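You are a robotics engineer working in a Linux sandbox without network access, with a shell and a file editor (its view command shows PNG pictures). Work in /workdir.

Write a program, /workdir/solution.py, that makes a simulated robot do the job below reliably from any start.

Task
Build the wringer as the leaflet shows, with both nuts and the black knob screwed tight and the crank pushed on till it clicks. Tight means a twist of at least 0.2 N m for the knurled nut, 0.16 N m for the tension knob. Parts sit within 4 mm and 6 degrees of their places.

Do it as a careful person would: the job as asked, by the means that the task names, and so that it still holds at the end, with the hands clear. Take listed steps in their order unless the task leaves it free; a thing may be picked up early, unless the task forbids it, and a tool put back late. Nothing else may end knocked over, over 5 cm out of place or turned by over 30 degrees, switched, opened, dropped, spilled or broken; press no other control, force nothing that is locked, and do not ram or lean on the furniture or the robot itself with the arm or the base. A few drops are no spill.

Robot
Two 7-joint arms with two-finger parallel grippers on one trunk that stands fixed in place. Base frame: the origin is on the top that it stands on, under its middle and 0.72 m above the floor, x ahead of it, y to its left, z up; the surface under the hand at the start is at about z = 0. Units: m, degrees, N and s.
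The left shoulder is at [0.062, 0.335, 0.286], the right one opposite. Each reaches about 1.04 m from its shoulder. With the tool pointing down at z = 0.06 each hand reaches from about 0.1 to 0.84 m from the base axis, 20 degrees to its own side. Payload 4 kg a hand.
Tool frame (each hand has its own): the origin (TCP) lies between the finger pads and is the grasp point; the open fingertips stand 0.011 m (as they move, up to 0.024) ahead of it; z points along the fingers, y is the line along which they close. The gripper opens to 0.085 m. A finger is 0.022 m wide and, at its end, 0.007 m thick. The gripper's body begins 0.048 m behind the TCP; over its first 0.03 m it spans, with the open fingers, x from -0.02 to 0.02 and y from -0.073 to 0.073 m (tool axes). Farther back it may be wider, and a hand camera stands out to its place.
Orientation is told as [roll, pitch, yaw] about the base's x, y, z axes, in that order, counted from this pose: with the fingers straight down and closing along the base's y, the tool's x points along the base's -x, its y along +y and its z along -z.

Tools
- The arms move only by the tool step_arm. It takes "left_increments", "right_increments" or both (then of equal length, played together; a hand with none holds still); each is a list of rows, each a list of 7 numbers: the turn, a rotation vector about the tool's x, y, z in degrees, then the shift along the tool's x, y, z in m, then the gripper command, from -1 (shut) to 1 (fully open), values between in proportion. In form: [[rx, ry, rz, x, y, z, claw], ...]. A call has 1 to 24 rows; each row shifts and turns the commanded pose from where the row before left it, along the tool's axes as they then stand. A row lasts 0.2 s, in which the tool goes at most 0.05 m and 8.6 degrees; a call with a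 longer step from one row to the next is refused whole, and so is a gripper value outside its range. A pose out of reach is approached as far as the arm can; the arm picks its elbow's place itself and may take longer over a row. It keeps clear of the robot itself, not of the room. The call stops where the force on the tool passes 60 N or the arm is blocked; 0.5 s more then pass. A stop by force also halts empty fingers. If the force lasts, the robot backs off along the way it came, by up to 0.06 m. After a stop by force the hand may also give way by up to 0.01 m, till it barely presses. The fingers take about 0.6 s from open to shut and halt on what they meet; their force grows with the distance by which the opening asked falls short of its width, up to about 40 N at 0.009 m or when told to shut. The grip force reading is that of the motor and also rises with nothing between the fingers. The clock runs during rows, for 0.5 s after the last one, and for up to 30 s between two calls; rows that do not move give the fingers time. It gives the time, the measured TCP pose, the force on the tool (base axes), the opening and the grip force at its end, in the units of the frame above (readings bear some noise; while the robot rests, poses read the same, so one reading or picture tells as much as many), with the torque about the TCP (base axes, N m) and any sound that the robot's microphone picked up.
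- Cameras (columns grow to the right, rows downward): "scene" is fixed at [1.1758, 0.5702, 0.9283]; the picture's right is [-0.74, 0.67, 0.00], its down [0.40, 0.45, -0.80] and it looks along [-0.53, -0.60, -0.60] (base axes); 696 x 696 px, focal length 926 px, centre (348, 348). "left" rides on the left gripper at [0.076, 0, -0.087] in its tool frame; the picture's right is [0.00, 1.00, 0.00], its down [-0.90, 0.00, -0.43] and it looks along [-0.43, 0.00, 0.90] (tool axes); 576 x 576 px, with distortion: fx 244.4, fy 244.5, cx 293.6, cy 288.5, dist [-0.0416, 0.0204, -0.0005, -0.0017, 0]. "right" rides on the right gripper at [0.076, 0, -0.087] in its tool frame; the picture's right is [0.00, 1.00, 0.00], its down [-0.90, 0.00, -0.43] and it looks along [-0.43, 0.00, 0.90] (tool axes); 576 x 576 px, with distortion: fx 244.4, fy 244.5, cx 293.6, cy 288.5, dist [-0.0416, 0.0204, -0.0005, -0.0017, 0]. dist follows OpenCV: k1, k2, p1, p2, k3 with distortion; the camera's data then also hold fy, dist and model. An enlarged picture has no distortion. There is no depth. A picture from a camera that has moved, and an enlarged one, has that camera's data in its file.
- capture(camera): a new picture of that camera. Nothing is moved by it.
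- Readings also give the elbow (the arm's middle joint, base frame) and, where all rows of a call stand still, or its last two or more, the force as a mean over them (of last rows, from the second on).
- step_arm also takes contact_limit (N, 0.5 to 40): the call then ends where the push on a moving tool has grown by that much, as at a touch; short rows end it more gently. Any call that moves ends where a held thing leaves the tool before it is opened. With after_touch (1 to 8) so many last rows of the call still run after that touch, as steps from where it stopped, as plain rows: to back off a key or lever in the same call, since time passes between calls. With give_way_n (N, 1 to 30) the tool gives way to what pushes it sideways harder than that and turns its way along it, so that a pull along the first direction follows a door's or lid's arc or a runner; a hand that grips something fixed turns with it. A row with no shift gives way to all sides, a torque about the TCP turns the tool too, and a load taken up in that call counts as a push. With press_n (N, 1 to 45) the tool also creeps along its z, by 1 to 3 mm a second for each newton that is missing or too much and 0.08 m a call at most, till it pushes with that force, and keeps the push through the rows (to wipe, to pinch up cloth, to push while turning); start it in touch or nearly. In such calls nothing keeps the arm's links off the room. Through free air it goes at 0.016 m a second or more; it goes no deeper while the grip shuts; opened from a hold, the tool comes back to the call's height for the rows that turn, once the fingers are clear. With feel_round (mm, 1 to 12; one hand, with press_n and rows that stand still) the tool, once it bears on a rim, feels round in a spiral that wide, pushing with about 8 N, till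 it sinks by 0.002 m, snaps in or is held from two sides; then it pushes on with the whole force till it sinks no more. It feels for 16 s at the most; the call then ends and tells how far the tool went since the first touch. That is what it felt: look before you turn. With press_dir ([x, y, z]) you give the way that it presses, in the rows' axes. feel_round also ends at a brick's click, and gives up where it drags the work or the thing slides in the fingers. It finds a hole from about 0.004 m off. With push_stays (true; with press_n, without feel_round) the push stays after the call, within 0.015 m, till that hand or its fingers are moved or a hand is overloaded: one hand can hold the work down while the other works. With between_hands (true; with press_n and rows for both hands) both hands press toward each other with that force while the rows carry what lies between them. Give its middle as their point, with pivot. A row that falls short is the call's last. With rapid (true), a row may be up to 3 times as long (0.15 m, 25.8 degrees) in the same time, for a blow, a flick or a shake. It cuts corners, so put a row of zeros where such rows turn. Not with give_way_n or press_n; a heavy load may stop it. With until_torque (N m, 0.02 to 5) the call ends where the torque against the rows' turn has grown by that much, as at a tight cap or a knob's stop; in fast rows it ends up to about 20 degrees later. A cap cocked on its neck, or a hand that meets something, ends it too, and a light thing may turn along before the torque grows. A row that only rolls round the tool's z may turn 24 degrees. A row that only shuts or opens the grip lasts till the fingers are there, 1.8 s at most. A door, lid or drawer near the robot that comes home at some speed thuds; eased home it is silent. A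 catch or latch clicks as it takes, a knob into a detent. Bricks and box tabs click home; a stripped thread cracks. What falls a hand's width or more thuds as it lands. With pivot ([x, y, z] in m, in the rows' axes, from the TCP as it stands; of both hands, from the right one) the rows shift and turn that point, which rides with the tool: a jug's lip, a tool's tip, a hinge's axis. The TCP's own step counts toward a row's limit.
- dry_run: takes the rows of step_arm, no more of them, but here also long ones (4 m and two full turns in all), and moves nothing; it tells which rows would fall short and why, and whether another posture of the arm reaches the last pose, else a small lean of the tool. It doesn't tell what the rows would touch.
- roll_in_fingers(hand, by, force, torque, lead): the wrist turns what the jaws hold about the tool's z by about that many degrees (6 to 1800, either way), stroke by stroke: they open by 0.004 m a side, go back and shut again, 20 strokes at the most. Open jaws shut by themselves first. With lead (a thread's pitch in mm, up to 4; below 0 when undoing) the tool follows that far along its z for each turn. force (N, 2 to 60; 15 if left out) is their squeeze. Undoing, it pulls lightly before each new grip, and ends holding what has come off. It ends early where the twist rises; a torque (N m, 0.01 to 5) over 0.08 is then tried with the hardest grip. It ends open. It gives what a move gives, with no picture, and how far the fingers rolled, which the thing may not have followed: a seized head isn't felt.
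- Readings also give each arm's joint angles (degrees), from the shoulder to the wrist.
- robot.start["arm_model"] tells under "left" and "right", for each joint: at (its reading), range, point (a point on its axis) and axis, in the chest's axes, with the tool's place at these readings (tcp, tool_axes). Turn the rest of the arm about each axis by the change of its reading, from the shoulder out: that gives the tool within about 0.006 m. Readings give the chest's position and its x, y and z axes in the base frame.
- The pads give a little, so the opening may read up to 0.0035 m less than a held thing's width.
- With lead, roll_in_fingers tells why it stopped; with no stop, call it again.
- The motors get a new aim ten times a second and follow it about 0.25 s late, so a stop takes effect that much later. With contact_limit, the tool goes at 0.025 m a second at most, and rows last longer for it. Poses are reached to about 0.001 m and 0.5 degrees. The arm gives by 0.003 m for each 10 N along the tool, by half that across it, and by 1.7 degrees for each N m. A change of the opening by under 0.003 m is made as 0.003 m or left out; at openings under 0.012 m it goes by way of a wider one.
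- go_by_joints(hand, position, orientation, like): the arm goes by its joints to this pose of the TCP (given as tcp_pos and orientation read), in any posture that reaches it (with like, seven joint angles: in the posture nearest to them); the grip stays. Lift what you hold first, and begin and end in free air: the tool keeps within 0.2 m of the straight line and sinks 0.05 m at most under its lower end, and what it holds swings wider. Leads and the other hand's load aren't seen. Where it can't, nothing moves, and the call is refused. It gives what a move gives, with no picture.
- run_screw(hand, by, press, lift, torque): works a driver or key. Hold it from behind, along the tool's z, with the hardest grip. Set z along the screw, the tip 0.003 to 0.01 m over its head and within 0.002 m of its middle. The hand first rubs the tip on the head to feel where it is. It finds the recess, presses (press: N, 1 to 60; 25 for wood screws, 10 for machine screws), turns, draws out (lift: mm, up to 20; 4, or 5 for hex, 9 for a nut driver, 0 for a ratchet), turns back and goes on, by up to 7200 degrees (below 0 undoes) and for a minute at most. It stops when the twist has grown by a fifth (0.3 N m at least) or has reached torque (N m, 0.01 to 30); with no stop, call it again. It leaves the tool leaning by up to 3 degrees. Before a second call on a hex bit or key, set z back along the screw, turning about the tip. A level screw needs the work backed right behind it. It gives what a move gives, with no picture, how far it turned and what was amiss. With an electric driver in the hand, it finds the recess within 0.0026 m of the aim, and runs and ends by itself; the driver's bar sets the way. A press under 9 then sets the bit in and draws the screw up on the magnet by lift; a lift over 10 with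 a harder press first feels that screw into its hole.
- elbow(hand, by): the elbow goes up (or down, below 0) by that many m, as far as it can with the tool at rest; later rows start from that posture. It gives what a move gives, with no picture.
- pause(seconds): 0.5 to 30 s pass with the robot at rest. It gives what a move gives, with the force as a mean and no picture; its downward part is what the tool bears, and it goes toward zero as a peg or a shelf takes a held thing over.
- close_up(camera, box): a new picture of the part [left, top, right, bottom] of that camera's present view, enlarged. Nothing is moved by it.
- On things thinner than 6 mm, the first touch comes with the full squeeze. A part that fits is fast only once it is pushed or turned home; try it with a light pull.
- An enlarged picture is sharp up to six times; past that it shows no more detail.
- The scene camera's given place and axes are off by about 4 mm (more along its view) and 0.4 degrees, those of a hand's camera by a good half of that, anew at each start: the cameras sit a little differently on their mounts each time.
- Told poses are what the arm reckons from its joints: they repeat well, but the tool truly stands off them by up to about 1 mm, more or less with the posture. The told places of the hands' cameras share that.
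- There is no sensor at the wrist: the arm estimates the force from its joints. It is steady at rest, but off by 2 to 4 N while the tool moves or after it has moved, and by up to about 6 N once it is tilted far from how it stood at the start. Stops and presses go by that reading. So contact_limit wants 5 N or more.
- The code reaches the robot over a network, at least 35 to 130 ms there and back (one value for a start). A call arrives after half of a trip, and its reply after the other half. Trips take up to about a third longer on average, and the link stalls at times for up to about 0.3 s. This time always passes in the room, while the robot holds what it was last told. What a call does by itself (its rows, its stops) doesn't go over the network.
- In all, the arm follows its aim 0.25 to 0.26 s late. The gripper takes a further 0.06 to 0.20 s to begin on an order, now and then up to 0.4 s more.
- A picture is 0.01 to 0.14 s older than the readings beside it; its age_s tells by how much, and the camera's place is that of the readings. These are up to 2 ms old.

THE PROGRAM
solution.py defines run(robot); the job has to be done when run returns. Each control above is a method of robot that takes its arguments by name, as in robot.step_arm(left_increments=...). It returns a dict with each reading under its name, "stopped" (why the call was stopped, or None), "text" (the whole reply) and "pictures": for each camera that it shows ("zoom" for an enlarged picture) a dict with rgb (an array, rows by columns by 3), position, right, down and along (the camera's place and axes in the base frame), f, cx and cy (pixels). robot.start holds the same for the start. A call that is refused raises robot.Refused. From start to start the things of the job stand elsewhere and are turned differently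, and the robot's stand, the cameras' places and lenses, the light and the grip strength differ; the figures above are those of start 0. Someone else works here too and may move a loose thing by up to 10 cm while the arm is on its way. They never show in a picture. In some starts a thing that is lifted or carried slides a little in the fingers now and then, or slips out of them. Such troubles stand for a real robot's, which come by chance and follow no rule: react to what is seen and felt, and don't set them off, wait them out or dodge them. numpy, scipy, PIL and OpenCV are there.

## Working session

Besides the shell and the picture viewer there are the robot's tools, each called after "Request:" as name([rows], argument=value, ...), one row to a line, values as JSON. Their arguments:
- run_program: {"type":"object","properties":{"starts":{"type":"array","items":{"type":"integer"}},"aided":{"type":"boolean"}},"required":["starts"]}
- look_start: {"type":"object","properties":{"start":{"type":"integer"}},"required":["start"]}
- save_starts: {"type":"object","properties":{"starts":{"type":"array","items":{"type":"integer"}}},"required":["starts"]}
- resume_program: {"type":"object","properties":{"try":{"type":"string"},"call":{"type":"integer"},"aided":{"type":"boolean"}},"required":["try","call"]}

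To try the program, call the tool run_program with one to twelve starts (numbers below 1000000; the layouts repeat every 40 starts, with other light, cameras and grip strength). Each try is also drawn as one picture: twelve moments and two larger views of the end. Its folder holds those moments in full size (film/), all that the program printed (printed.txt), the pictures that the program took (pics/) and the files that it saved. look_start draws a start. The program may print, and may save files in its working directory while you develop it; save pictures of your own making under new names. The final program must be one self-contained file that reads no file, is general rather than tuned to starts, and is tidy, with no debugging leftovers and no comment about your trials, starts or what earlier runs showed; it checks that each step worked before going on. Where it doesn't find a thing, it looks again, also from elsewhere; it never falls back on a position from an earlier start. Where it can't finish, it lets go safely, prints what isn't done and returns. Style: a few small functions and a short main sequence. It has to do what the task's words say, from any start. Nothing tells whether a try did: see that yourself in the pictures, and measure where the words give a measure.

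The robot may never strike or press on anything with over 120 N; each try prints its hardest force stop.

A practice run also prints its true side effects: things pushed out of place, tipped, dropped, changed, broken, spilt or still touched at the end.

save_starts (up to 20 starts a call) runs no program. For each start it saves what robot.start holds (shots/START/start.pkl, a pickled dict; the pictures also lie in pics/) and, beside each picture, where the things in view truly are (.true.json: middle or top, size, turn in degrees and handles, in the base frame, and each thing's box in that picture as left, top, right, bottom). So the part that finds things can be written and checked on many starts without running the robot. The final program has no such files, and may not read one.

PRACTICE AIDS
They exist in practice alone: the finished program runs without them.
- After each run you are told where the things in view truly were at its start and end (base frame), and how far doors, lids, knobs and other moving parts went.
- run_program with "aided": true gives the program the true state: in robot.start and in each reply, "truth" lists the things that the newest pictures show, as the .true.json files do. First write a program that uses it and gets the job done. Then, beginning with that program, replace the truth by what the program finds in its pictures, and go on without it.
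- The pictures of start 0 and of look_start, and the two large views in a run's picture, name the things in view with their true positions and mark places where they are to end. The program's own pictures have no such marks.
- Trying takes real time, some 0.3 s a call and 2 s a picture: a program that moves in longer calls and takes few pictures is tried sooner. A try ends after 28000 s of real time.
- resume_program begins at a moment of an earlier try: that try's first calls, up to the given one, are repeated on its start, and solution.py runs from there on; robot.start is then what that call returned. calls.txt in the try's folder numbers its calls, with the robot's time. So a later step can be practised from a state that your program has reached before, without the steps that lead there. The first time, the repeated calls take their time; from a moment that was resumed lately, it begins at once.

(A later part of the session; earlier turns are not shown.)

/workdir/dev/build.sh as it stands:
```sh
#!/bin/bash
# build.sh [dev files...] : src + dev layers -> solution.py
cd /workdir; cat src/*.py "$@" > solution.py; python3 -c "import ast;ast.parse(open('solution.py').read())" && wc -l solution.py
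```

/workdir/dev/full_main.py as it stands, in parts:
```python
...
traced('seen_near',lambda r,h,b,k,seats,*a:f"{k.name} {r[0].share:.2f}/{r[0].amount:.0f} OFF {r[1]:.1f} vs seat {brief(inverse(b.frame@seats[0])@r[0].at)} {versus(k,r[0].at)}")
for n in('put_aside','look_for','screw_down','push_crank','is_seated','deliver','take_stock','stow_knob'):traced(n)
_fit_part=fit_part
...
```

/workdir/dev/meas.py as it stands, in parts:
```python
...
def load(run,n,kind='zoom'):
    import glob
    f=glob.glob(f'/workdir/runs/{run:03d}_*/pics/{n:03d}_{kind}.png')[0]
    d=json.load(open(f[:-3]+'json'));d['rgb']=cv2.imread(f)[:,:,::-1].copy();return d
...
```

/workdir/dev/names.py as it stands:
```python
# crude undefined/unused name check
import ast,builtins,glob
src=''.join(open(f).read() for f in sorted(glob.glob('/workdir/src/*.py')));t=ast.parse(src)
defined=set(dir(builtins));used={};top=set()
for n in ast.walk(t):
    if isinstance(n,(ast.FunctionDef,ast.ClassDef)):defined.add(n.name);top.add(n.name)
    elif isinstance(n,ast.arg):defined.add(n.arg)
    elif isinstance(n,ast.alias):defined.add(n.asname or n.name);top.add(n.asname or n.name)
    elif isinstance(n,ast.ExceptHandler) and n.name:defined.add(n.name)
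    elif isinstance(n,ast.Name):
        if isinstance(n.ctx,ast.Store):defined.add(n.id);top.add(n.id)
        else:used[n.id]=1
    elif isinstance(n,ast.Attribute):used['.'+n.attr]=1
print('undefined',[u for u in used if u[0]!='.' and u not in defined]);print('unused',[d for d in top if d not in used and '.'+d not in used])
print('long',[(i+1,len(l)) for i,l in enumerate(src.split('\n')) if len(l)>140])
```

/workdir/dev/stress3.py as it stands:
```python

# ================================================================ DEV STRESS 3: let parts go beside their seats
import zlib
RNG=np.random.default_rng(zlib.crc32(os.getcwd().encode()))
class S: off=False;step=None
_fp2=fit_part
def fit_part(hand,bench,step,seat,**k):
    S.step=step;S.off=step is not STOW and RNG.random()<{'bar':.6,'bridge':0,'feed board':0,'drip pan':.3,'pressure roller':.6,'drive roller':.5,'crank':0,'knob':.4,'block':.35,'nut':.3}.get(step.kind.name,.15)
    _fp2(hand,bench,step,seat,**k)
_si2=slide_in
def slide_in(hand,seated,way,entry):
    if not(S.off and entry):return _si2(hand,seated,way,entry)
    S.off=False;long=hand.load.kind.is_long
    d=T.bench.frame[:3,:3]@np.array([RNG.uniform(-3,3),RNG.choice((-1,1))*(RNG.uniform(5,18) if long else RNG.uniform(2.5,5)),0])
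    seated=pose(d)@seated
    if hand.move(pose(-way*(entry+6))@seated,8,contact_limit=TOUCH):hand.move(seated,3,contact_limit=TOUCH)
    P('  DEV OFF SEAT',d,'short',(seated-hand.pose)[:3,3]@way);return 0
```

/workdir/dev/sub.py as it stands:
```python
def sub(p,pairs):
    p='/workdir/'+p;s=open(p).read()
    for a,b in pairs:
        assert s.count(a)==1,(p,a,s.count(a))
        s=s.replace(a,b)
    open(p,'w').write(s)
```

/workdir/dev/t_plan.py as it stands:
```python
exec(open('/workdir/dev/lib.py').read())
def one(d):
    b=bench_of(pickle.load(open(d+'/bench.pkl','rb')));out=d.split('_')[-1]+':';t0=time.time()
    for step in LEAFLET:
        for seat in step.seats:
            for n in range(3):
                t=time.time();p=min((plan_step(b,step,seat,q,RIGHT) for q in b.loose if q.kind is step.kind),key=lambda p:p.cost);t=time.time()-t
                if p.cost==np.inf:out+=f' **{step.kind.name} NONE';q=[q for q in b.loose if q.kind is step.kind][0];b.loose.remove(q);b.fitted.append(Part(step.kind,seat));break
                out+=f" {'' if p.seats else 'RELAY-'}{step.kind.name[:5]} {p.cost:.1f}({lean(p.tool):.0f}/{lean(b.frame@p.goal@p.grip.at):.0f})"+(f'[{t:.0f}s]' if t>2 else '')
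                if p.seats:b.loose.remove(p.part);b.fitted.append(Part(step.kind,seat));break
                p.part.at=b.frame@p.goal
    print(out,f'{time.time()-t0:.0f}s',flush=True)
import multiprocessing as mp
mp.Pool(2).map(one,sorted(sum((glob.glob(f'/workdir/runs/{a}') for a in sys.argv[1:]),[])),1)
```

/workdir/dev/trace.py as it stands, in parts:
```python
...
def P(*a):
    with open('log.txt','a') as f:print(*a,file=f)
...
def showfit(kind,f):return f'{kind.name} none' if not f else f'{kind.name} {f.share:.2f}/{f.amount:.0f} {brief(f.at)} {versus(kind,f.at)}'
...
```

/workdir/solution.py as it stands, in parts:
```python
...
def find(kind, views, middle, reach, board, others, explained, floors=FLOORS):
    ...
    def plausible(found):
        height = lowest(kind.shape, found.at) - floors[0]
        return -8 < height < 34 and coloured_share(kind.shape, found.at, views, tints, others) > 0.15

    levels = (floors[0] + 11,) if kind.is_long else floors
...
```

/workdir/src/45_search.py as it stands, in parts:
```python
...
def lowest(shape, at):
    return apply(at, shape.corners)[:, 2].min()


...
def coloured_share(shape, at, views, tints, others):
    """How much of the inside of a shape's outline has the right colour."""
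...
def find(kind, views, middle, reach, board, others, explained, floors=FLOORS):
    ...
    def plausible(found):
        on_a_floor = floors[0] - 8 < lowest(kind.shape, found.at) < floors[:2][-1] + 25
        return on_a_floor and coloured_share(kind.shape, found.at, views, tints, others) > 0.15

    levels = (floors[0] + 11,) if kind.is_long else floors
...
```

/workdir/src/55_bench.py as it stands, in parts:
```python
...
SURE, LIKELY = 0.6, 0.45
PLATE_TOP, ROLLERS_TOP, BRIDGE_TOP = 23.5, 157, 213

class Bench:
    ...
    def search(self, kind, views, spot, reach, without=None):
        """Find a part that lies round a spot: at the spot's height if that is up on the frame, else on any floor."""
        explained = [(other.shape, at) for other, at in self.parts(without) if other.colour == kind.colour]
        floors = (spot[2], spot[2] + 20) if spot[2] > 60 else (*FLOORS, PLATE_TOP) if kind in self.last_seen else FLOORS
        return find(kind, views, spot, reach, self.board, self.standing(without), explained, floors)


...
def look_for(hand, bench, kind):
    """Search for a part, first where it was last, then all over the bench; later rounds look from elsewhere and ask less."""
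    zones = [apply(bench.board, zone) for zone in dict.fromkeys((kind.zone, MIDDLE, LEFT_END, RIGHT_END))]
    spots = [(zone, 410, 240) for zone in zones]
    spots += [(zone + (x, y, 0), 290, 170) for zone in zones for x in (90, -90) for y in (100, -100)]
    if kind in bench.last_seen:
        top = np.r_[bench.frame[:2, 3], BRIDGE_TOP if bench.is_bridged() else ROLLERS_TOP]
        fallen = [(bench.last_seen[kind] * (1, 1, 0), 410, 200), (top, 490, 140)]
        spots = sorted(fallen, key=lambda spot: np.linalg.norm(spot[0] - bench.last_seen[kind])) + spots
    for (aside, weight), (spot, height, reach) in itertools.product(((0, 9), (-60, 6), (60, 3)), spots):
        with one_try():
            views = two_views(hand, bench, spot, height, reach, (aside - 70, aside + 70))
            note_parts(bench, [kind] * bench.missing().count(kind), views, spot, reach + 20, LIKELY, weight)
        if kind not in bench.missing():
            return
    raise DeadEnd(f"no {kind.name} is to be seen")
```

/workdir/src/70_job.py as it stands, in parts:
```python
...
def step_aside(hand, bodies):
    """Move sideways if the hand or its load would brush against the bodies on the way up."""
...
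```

```bash
cd /workdir && cat > /tmp/e.py <<'EOF'
exec(open('/workdir/dev/sub.py').read())
sub('src/45_search.py',[
('''        on_a_floor = floors[0] - 8 < lowest(kind.shape, found.at) < floors[:2][-1] + 25
        return on_a_floor and coloured_share(kind.shape, found.at, views, tints, others) > 0.15
''','''        height = lowest(kind.shape, found.at) - floors[0]
        return -8 < height < 34 and coloured_share(kind.shape, found.at, views, tints, others) > 0.15
''')])
sub('src/55_bench.py',[('23.5, 157, 213','23.5, 163, 213'),('(spot[2], spot[2] + 20) if','(spot[2] - 9, spot[2]) if'),
('PLATE_TOP, ROLLERS_TOP,','PLATE_TOP, BLOCK_TOP,'),('else ROLLERS_TOP]','else BLOCK_TOP]')])
sub('dev/full_main.py',[("for n in('put_aside',","_sa=step_aside\ndef step_aside(h,b):\n    p=h.pose;_sa(h,b);P('  ASIDE',h.load.kind.name,(h.pose-p)[:3,3])\ntraced('seen_stuck',lambda r,h,b,st,*a:showfit(st.kind,r))\nfor n in('put_aside',")])
EOF
python3 /tmp/e.py; awk 'length>132{print FILENAME": "FNR": "length}' src/*.py
sed -i "s/'block':.35,'nut':.3/'block':.35,'nut':.3,'fork':.45,'buffer':.35/; s/'bar':.6/'bar':.3/; s/'pressure roller':.6,'drive roller':.5/'pressure roller':.2,'drive roller':.2/" dev/stress3.py
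(time OMP_NUM_THREADS=1 python3 dev/t_plan.py '016_start*' > /tmp/new.txt) 2>&1 | grep real; mv src src_new; cp -r src_bak8 src; OMP_NUM_THREADS=1 python3 dev/t_plan.py '016_start*' > /tmp/old.txt; rm -r src; mv src_new src; diff <(sed -E 's/[0-9.]+s\b//g' /tmp/old.txt) <(sed -E 's/[0-9.]+s\b//g' /tmp/new.txt) | cut -c1-250 | head -8; wc -l /tmp/new.txt; dev/build.sh dev/trace.py dev/stress3.py dev/full_main.py; grep -c step_aside solution.py
```

```text
real	0m49.599s
10 /tmp/new.txt
1851 solution.py
4
```

Request:
run_program(starts=[70027,71006,72014,73017,74028,75039], aided=true)

```text
start 70027: the program ran to its end; ended at 1797 s after 728 calls; force stops 0; side effects: none; picture: runs/038_start70027/film.png
truly, at the start (base frame, m): drip pan middle [0.3, 0.076, 0.021], turned -17.0 degrees; drive roller middle [0.491, -0.321, 0.03], turned 180.0 degrees; pressure roller middle [0.564, -0.33, 0.03], turned 180.0 degrees; bearing fork middle [0.309, -0.132, 0.039], turned -15.0 degrees; pressure block middle [0.535, -0.121, 0.032], turned -118.0 degrees; rubber buffer middle [0.349, -0.103, 0.017], turned -87.0 degrees; bearing fork middle [0.368, -0.157, 0.039], turned -94.0 degrees; pressure block middle [0.48, -0.065, 0.032], turned 90.0 degrees; rubber buffer middle [0.434, -0.105, 0.017], turned 168.0 degrees; pressure bar middle [0.435, -0.545, 0.021], turned 180.0 degrees; bridge plate middle [0.41, -0.762, 0.021], turned 21.0 degrees; feed board middle [0.435, -0.623, 0.021], turned 180.0 degrees; knurled nut middle [0.538, 0.099, 0.017], turned -8.0 degrees; knurled nut middle [0.607, -0.106, 0.009], turned 92.0 degrees; tension knob middle [0.531, -0.002, 0.027], turned 80.0 degrees; crank middle [0.311, -0.044, 0.049],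 turned -180.0 degrees
truly, at the end (base frame, m): drip pan middle [0.35, -0.331, 0.037], turned -90.0 degrees; drive roller middle [0.35, -0.323, 0.094], turned 180.0 degrees; pressure roller middle [0.349, -0.332, 0.135], turned 0.0 degrees; bearing fork middle [0.349, -0.456, 0.109], turned -90.0 degrees; pressure block middle [0.35, -0.456, 0.164], turned -90.0 degrees; rubber buffer middle [0.351, -0.206, 0.171], turned -79.0 degrees; bearing fork middle [0.349, -0.206, 0.109], turned -90.0 degrees; pressure block middle [0.35, -0.206, 0.164], turned 90.0 degrees; rubber buffer middle [0.35, -0.456, 0.171], turned 166.0 degrees; pressure bar middle [0.35, -0.331, 0.183], turned 90.0 degrees; bridge plate middle [0.35, -0.33, 0.206], turned -90.0 degrees; feed board middle [0.411, -0.331, 0.105], turned 90.0 degrees; knurled nut middle [0.372, -0.455, 0.22], turned -77.0 degrees; knurled nut middle [0.327, -0.205, 0.22], turned -123.0 degrees; tension knob middle [0.35, -0.33, 0.212], turned 151.0 degrees; crank middle [0.35, -0.15, 0.065], turned -178.0 degrees
Trying again: the drip pan is not in its seat.
Trying again: the fingers did not close on the part.
Trying again: the fingers did not close on the part.
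Trying again: the block is not in its seat.
Trying again: the buffer is not in its seat.
Trying again: the bar is not in its seat.
Trying again: the nut is not in its seat.

start 71006: the program ran to its end; ended at 1872 s after 818 calls; force stops 0; side effects: none; picture: runs/038_start71006/film.png
truly, at the start (base frame, m): drip pan middle [0.481, 0.092, 0.021], turned -136.0 degrees; drive roller middle [0.541, -0.321, 0.03], turned 180.0 degrees; pressure roller middle [0.614, -0.33, 0.03], turned 180.0 degrees; bearing fork middle [0.45, -0.115, 0.039], turned 90.0 degrees; pressure block middle [0.53, -0.12, 0.032], turned 90.0 degrees; rubber buffer middle [0.478, -0.153, 0.017], turned 89.0 degrees; bearing fork middle [0.366, -0.139, 0.039], turned -146.0 degrees; pressure block middle [0.547, -0.048, 0.032], turned 112.0 degrees; rubber buffer middle [0.632, -0.071, 0.017], turned -40.0 degrees; pressure bar middle [0.485, -0.545, 0.021], turned -180.0 degrees; bridge plate middle [0.485, -0.715, 0.024], turned -180.0 degrees; feed board middle [0.485, -0.623, 0.021], turned -180.0 degrees; knurled nut middle [0.61, -0.01, 0.017], turned 90.0 degrees; knurled nut middle [0.657, 0.016, 0.009], turned 150.0 degrees; tension knob middle [0.648, 0.077, 0.018], turned 142.0 degrees; crank middle [0.361, -0.044, 0.049], turned -180.0 degrees
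truly, at the end (base frame, m): drip pan middle [0.398, -0.329, 0.037], turned 89.0 degrees; drive roller middle [0.398, -0.321, 0.094], turned 179.0 degrees; pressure roller middle [0.397, -0.33, 0.135], turned -1.0 degrees; bearing fork middle [0.395, -0.454, 0.109], turned 89.0 degrees; pressure block middle [0.395, -0.454, 0.164], turned 89.0 degrees; rubber buffer middle [0.401, -0.204, 0.171], turned -25.0 degrees; bearing fork middle [0.4, -0.204, 0.109], turned -91.0 degrees; pressure block middle [0.401, -0.204, 0.164], turned 89.0 degrees; rubber buffer middle [0.396, -0.455, 0.171], turned -73.0 degrees; pressure bar middle [0.399, -0.329, 0.183], turned 89.0 degrees; bridge plate middle [0.398, -0.328, 0.206], turned 89.0 degrees; feed board middle [0.459, -0.33, 0.105], turned 89.0 degrees; knurled nut middle [0.418, -0.454, 0.22], turned 40.0 degrees; knurled nut middle [0.377, -0.203, 0.22], turned 162.0 degrees; tension knob middle [0.398, -0.328, 0.212], turned -150.0 degrees; crank middle [0.403, -0.148, 0.065], turned -2.0 degrees
solution.py:1774: UserWarning: Gimbal lock detected. Setting third angle to zero since it is not possible to uniquely determine all angles.
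  P(f'  {name} ({time.process_time()-t:.1f}s)',show(r,*a));return r
Trying again: the fork is not in its seat.
Trying again: the block is not in its seat.
Trying again: the bridge slipped out.
Trying again: the bridge slipped out.
Trying again: the bridge would not go in.

start 72014: the program ran to its end; ended at 1778 s after 789 calls; force stops 0; side effects: none; picture: runs/038_start72014/film.png
truly, at the start (base frame, m): drip pan middle [0.386, 0.065, 0.019], turned -5.0 degrees; drive roller middle [0.541, -0.371, 0.03], turned 180.0 degrees; pressure roller middle [0.614, -0.38, 0.03], turned 180.0 degrees; bearing fork middle [0.441, -0.184, 0.039], turned -134.0 degrees; pressure block middle [0.394, -0.172, 0.032], turned -177.0 degrees; rubber buffer middle [0.63, -0.205, 0.017], turned -27.0 degrees; bearing fork middle [0.462, -0.097, 0.039], turned -128.0 degrees; pressure block middle [0.543, -0.109, 0.032], turned 35.0 degrees; rubber buffer middle [0.61, -0.12, 0.017], turned 90.0 degrees; pressure bar middle [0.485, -0.595, 0.021], turned 180.0 degrees; bridge plate middle [0.542, -0.827, 0.017], turned -31.0 degrees; feed board middle [0.485, -0.673, 0.021], turned 180.0 degrees; knurled nut middle [0.327, -0.199, 0.017], turned -70.0 degrees; knurled nut middle [0.633, -0.058, 0.017], turned 47.0 degrees; tension knob middle [0.576, 0.037, 0.027], turned 78.0 degrees; crank middle [0.361, -0.094, 0.049], turned -180.0 degrees
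truly, at the end (base frame, m): drip pan middle [0.4, -0.381, 0.037], turned -90.0 degrees; drive roller middle [0.4, -0.373, 0.094], turned 180.0 degrees; pressure roller middle [0.401, -0.381, 0.135], turned 180.0 degrees; bearing fork middle [0.4, -0.506, 0.109], turned -90.0 degrees; pressure block middle [0.4, -0.255, 0.164], turned 90.0 degrees; rubber buffer middle [0.398, -0.505, 0.171], turned -51.0 degrees; bearing fork middle [0.4, -0.255, 0.109], turned -90.0 degrees; pressure block middle [0.399, -0.505, 0.164], turned -90.0 degrees; rubber buffer middle [0.399, -0.255, 0.171], turned 48.0 degrees; pressure bar middle [0.399, -0.381, 0.183], turned 90.0 degrees; bridge plate middle [0.4, -0.381, 0.206], turned -90.0 degrees; feed board middle [0.461, -0.38, 0.105], turned 90.0 degrees; knurled nut middle [0.377, -0.256, 0.22], turned -137.0 degrees; knurled nut middle [0.423, -0.506, 0.22], turned -10.0 degrees; tension knob middle [0.4, -0.381, 0.212], turned 137.0 degrees; crank middle [0.401, -0.2, 0.065], turned -2.0 degrees
Trying again: the block is not in its seat.
Trying again: the buffer is not in its seat.
Trying again: the buffer is not in its seat.

start 73017: the program ran to its end; ended at 1746 s after 697 calls; force stops 0; side effects: none; picture: runs/038_start73017/film.png
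truly, at the start (base frame, m): drip pan middle [0.286, 0.011, 0.021], turned -2.0 degrees; drive roller middle [0.491, -0.371, 0.03], turned 180.0 degrees; pressure roller middle [0.564, -0.38, 0.03], turned 180.0 degrees; bearing fork middle [0.409, -0.151, 0.039], turned 116.0 degrees; pressure block middle [0.469, -0.176, 0.032], turned -124.0 degrees; rubber buffer middle [0.555, -0.19, 0.017], turned -175.0 degrees; bearing fork middle [0.482, -0.109, 0.039], turned -18.0 degrees; pressure block middle [0.539, -0.133, 0.032], turned 179.0 degrees; rubber buffer middle [0.606, -0.149, 0.012], turned -101.0 degrees; pressure bar middle [0.435, -0.595, 0.021], turned 180.0 degrees; bridge plate middle [0.407, -0.766, 0.024], turned -10.0 degrees; feed board middle [0.435, -0.673, 0.021], turned 180.0 degrees; knurled nut middle [0.539, -0.058, 0.017], turned 180.0 degrees; knurled nut middle [0.603, -0.078, 0.011], turned -138.0 degrees; tension knob middle [0.504, 0.012, 0.027], turned 33.0 degrees; crank middle [0.311, -0.094, 0.049], turned -180.0 degrees
truly, at the end (base frame, m): drip pan middle [0.349, -0.381, 0.037], turned -90.0 degrees; drive roller middle [0.35, -0.373, 0.094], turned 180.0 degrees; pressure roller middle [0.349, -0.382, 0.135], turned 0.0 degrees; bearing fork middle [0.349, -0.506, 0.109], turned 90.0 degrees; pressure block middle [0.35, -0.506, 0.164], turned -90.0 degrees; rubber buffer middle [0.35, -0.506, 0.171], turned -169.0 degrees; bearing fork middle [0.35, -0.255, 0.109], turned 90.0 degrees; pressure block middle [0.35, -0.256, 0.164], turned 90.0 degrees; rubber buffer middle [0.351, -0.256, 0.171], turned -121.0 degrees; pressure bar middle [0.351, -0.382, 0.183], turned 90.0 degrees; bridge plate middle [0.351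, -0.381, 0.206], turned -90.0 degrees; feed board middle [0.411, -0.381, 0.105], turned 90.0 degrees; knurled nut middle [0.372, -0.506, 0.22], turned 135.0 degrees; knurled nut middle [0.327, -0.256, 0.22], turned -114.0 degrees; tension knob middle [0.351, -0.381, 0.212], turned -149.0 degrees; crank middle [0.351, -0.2, 0.065], turned -3.0 degrees
solution.py:1774: UserWarning: Gimbal lock detected. Setting third angle to zero since it is not possible to uniquely determine all angles.
  P(f'  {name} ({time.process_time()-t:.1f}s)',show(r,*a));return r
Trying again: the fork is not in its seat.
Trying again: the buffer is not in its seat.
Trying again: the knob is not in its seat.

start 74028: the program ran to its end; ended at 1986 s after 849 calls; force stops 0; side effects: none; picture: runs/038_start74028/film.png
truly, at the start (base frame, m): drip pan middle [0.385, 0.055, 0.021], turned 180.0 degrees; drive roller middle [0.491, -0.321, 0.03], turned 180.0 degrees; pressure roller middle [0.564, -0.33, 0.03], turned 180.0 degrees; bearing fork middle [0.366, -0.122, 0.039], turned -118.0 degrees; pressure block middle [0.521, -0.12, 0.032], turned 119.0 degrees; rubber buffer middle [0.592, -0.16, 0.017], turned -30.0 degrees; bearing fork middle [0.447, -0.083, 0.039], turned 152.0 degrees; pressure block middle [0.59, -0.099, 0.032], turned -172.0 degrees; rubber buffer middle [0.306, -0.15, 0.017], turned 176.0 degrees; pressure bar middle [0.435, -0.545, 0.021], turned 180.0 degrees; bridge plate middle [0.435, -0.715, 0.024], turned 180.0 degrees; feed board middle [0.435, -0.623, 0.021], turned 180.0 degrees; knurled nut middle [0.453, -0.009, 0.017], turned -124.0 degrees; knurled nut middle [0.379, -0.012, 0.017], turned -147.0 degrees; tension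 knob middle [0.552, -0.033, 0.027], turned 73.0 degrees; crank middle [0.311, -0.044, 0.049], turned -180.0 degrees
truly, at the end (base frame, m): drip pan middle [0.351, -0.33, 0.037], turned 90.0 degrees; drive roller middle [0.35, -0.323, 0.094], turned 180.0 degrees; pressure roller middle [0.35, -0.331, 0.135], turned 180.0 degrees; bearing fork middle [0.35, -0.456, 0.109], turned -90.0 degrees; pressure block middle [0.349, -0.456, 0.164], turned 90.0 degrees; rubber buffer middle [0.349, -0.456, 0.171], turned -72.0 degrees; bearing fork middle [0.35, -0.206, 0.109], turned 90.0 degrees; pressure block middle [0.35, -0.206, 0.164], turned 90.0 degrees; rubber buffer middle [0.349, -0.205, 0.171], turned 37.0 degrees; pressure bar middle [0.348, -0.33, 0.183], turned 90.0 degrees; bridge plate middle [0.35, -0.33, 0.206], turned 90.0 degrees; feed board middle [0.411, -0.331, 0.105], turned 90.0 degrees; knurled nut middle [0.327, -0.205, 0.22], turned -150.0 degrees; knurled nut middle [0.373, -0.455, 0.22], turned 132.0 degrees; tension knob middle [0.35, -0.33, 0.212], turned -119.0 degrees; crank middle [0.351, -0.15, 0.065], turned -4.0 degrees
Trying again: the fork slipped out.
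Trying again: the fork slipped out.
Trying again: the buffer is not in its seat.
Trying again: the nut is not in its seat.
Trying again: the knob is not in its seat.

start 75039: the program ran to its end; ended at 1400 s after 532 calls; force stops 0; side effects: none; picture: runs/038_start75039/film.png
truly, at the start (base frame, m): drip pan middle [0.346, 0.166, 0.019], turned -153.0 degrees; drive roller middle [0.541, -0.271, 0.03], turned 180.0 degrees; pressure roller middle [0.614, -0.28, 0.03], turned 180.0 degrees; bearing fork middle [0.422, -0.003, 0.039], turned 42.0 degrees; pressure block middle [0.458, -0.098, 0.032], turned 129.0 degrees; rubber buffer middle [0.53, -0.032, 0.017], turned 129.0 degrees; bearing fork middle [0.365, -0.072, 0.039], turned 124.0 degrees; pressure block middle [0.591, -0.028, 0.032], turned 108.0 degrees; rubber buffer middle [0.657, -0.053, 0.012], turned -68.0 degrees; pressure bar middle [0.485, -0.495, 0.021], turned 180.0 degrees; bridge plate middle [0.485, -0.665, 0.024], turned 180.0 degrees; feed board middle [0.485, -0.573, 0.021], turned 180.0 degrees; knurled nut middle [0.593, 0.051, 0.017], turned 138.0 degrees; knurled nut middle [0.645, 0.157, 0.012], turned -31.0 degrees; tension knob middle [0.505, 0.111, 0.027], turned -38.0 degrees; crank middle [0.361, 0.006, 0.049], turned -180.0 degrees
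truly, at the end (base frame, m): drip pan middle [0.399, -0.28, 0.037], turned 90.0 degrees; drive roller middle [0.4, -0.273, 0.094], turned 180.0 degrees; pressure roller middle [0.4, -0.282, 0.135], turned 0.0 degrees; bearing fork middle [0.4, -0.156, 0.109], turned -90.0 degrees; pressure block middle [0.4, -0.156, 0.164], turned 90.0 degrees; rubber buffer middle [0.4, -0.406, 0.171], turned 94.0 degrees; bearing fork middle [0.399, -0.406, 0.109], turned 90.0 degrees; pressure block middle [0.4, -0.406, 0.164], turned 90.0 degrees; rubber buffer middle [0.4, -0.156, 0.171], turned -99.0 degrees; bridge plate middle [0.4, -0.28, 0.206], turned 90.0 degrees; feed board middle [0.461, -0.281, 0.105], turned -90.0 degrees; knurled nut middle [0.423, -0.406, 0.22], turned 94.0 degrees; knurled nut middle [0.377, -0.156, 0.22], turned -144.0 degrees; tension knob middle [0.4, -0.28, 0.212], turned 165.0 degrees; crank middle [0.401, -0.1, 0.065], turned -1.0 degrees; yellow t-shirt middle [0.439, 0.371, 0.031], its own corners (two of the hem, then the upper outer ends) [[0.467, 0.405, 0.002], [0.456, 0.347, 0.001], [0.471, 0.285, 0.001], [0.402, 0.419, 0.001]], the middle of its top edge [0.423, 0.315, 0.022], 20% lying open
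Trying again: the fork is not in its seat.
```

```bash
cd /workdir && cat dev/build.sh && dev/build.sh && python3 dev/names.py; awk 'length>132' solution.py | wc -l; wc solution.py; cp solution.py dev/solution_v039.py; diff dev/solution_v034.py solution.py | head -400
```

```text
#!/bin/bash
# build.sh [dev files...] : src + dev layers -> solution.py
cd /workdir; cat src/*.py "$@" > solution.py; python3 -c "import ast;ast.parse(open('solution.py').read())" && wc -l solution.py
1734 solution.py
undefined []
unused ['run', '_', '__init__']
long []
0
 1734 11160 85557 solution.py
235c235
< BAR = plate_shape(12.85, 136.6, 8, [(0, s * 125, 4.85) for s in SIDES], 0.45)
---
> BAR = plate_shape(12.85, 136.6, 8, [(0, s * 125, 5.35) for s in SIDES], 0.45)
285a286,289
>     @property
>     def is_long(self):
>         return self.shape.radius > 90
> 
311c315
<     Kind("fork", FORK, YELLOW, 30, LEFT_END, resting(Z, -Z, period=180) + resting(Y, X), turns(Z, 2), (Z, Y)),
---
>     Kind("fork", FORK, YELLOW, 30, LEFT_END, resting(Z, -Z, period=180) + resting(Y, X, 2 * Y + X, 2 * Y - X), turns(Z, 2), (Z, Y)),
639a644
> CHANCE = 0.35  # the share of a shape's edges that clutter seems to bear out
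703c708
<         return (self.share - 0.35) * np.sqrt(self.amount)
---
>         return (self.share - CHANCE) * np.sqrt(self.amount)
708a714,718
>     @property
>     def weight(self):
>         """How much more edge bears the fit out than chance would."""
>         return (self.share - CHANCE) * self.amount
> 
777c787
<     levels = (floors[0] + 11,) if kind.shape.radius > 90 else floors
---
>     levels = (floors[0] + 11,) if kind.is_long else floors
780c790
<         if fits and best(fits).share > 0.7:
---
>         if fits and best(fits).share > 0.7 and best(fits).weight > 9:
790a801
> SLIP = "the held thing left the tool"
838a850,856
> def room_round(shape, place, bodies):
>     """How near a shape comes to any of the bodies, up to 20 mm."""
>     middle = apply(place, shape.middle)
>     near = [(other, at) for other, at in bodies if other.distance(apply(inverse(at), middle[None]))[0] < shape.radius + 20]
>     return min((min(gap(shape, place, *body), gap(*body, shape, place)) for body in near), default=20)
> 
> 
841,847c859
<     least = 20
<     for shape in (fingers(round(opening)), WRIST):
<         middle = apply(tool, shape.middle)
<         near = [(other, at) for other, at in bodies if other.distance(apply(inverse(at), middle[None]))[0] < shape.radius + 20]
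<         least = min(least, lowest(shape, tool),
<                     *(gap(shape, tool, other, at) for other, at in near), *(gap(other, at, shape, tool) for other, at in near))
<     return least
---
>     return min(min(lowest(shape, tool), room_round(shape, tool, bodies)) for shape in (fingers(round(opening)), WRIST))
894c906
<         self.lost = bool(self.load) and (self.opening < self.command + 1.5 or "left the tool" in (self.reply["stopped"] or ""))
---
>         self.lost = bool(self.load) and (self.opening < self.command + 1.5 or SLIP in (self.reply["stopped"] or ""))
961c973
<             if not self.follow(self.route(goal, bodies)) and self.reply["stopped"]:
---
>             if not self.follow(self.route(goal, bodies)) and SLIP not in (self.reply["stopped"] or SLIP):
1007c1019
< PLATE_TOP, BRIDGE_TOP = 23.5, 213
---
> PLATE_TOP, BLOCK_TOP, BRIDGE_TOP = 23.5, 163, 213
1045c1057,1058
<     def search(self, kind, views, middle, reach, without=None):
---
>     def search(self, kind, views, spot, reach, without=None):
>         """Find a part that lies round a spot: at the spot's height if that is up on the frame, else on any floor."""
1047,1048c1060,1061
<         floors = (BRIDGE_TOP,) if middle[2] >= BRIDGE_TOP else (*FLOORS, PLATE_TOP) if kind in self.last_seen else FLOORS
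<         return find(kind, views, middle, reach, self.board, self.standing(without), explained, floors)
---
>         floors = (spot[2] - 9, spot[2]) if spot[2] > 60 else (*FLOORS, PLATE_TOP) if kind in self.last_seen else FLOORS
>         return find(kind, views, spot, reach, self.board, self.standing(without), explained, floors)
1073c1086
< def note_parts(bench, kinds, views, spot, reach, least):
---
> def note_parts(bench, kinds, views, spot, reach, least_share, least_weight=0):
1076,1077c1089,1091
<         if found and found.share > (SURE if bench.is_kept_out(apply(found.at, kind.shape.middle)) else least):
<             bench.loose.append(Part(kind, found.at))
---
>         if found and found.weight > least_weight:
>             if found.share > (SURE + 0.05 if bench.is_kept_out(apply(found.at, kind.shape.middle)) else least_share):
>                 bench.loose.append(Part(kind, found.at))
1092c1106
<     """Search for a part, first where it was last, then all over the bench from ever other places."""
---
>     """Search for a part, first where it was last, then all over the bench; later rounds look from elsewhere and ask less."""
1097,1099c1111,1112
<         fallen = [(bench.last_seen[kind] * (1, 1, 0), 410, 200)]
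<         if bench.is_bridged():
<             fallen.append((bench.frame[:3, 3] * (1, 1, 0) + BRIDGE_TOP * Z, 490, 140))
---
>         top = np.r_[bench.frame[:2, 3], BRIDGE_TOP if bench.is_bridged() else BLOCK_TOP]
>         fallen = [(bench.last_seen[kind] * (1, 1, 0), 410, 200), (top, 490, 140)]
1101c1114
<     for asides, (spot, height, reach) in itertools.product(((-70, 70), (-130, 10), (-10, 130)), spots):
---
>     for (aside, weight), (spot, height, reach) in itertools.product(((0, 9), (-60, 6), (60, 3)), spots):
1103,1104c1116,1117
<             views = two_views(hand, bench, spot, height, reach, asides)
<             note_parts(bench, [kind] * bench.missing().count(kind), views, spot, reach + 20, LIKELY)
---
>             views = two_views(hand, bench, spot, height, reach, (aside - 70, aside + 70))
>             note_parts(bench, [kind] * bench.missing().count(kind), views, spot, reach + 20, LIKELY, weight)
1211c1224
<     return [at for at in places if all(min(gap(shape, at, *other), gap(*other, shape, at)) > 3 for other in bench.standing(part))]
---
>     return [at for at in places if room_round(shape, at, bench.standing(part)) > 3]
1319c1332,1333
<         anew = bench.search(part.kind, views, apply(part.at, shape.middle), 60 + shape.radius, part)
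---
>         spot = np.r_[apply(part.at, shape.middle)[:2], lowest(shape, part.at)]
>         anew = bench.search(part.kind, views, spot, 60 + shape.radius, part)
1341a1356,1367
> def step_aside(hand, bodies):
>     """Move sideways if the hand or its load would brush against the bodies on the way up."""
>     def room(aside):
>         tools = [pose(aside + rise * Z) @ hand.pose for rise in range(0, 200, 15)]
>         return min(min(clearance(tool, load.width, bodies), room_round(load.kind.shape, tool @ load.at, bodies)) for tool in tools)
> 
>     load, asides = hand.load, [0 * X] + [far * way[:3, 0] for far in (10, 20) for way in turns(Z, 8)]
>     if room(asides[0]) < 8:
>         aside = max(asides, key=lambda aside: min(room(aside), 12) - np.linalg.norm(aside) / 10)
>         hand.move(pose(aside) @ hand.pose, 5, contact_limit=TOUCH)
> 
> 
1354a1381,1382
>     if not plan.part.kind.is_long and (np.abs(apply(inverse(bench.frame), lay[:3, 3])) < (150, 230, 90)).all():
>         step_aside(hand, bench.standing())
1387c1415
<     slid = shaken(shape, held, [view], [], (8, 1, 8, 1, 12, 1), axes)
---
>     slid = shaken(shape, held, [view], [], (1 if load.kind.is_long else 8, 1, 8, 1, 12, 1), axes)
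1455c1483
<     choices.insert(0 if load.kind.shape.radius > 90 else 2, [load.taken_from])
---
>     choices.insert(0 if load.kind.is_long else 2, [load.taken_from])
1483a1512,1522
> def seen_stuck(hand, bench, step, seat):
>     """The best fit of a part that has stuck on its way in: level, or a long one with either end down."""
>     shape, others = step.kind.shape, bench.standing()
>     starts = [bench.frame @ pose(-step.way * rise) @ seat @ turn(X, slope * rise) for rise in range(9, int(step.entry) + 18, 9)
>               for slope in ((0, 0.43, -0.43) if step.kind.is_long and rise < 60 else (0,))]
>     spot = apply(starts[len(starts) // 2], shape.middle)
>     views = two_views(hand, bench, spot, 470, shape.radius + 50, (-90, 90))
>     fits = sorted((fit(shape, start, views, others) for start in starts), key=lambda found: -found.merit)
>     return best(shaken(shape, found, views, others) for found in fits[:3])
> 
> 
1495c1534,1536
<     if found.share > SURE:
---
>     if found.share < SURE:
>         found = best([found, seen_stuck(hand, bench, step, seat)])
>     if found.share > LIKELY and found.weight > 9:
```

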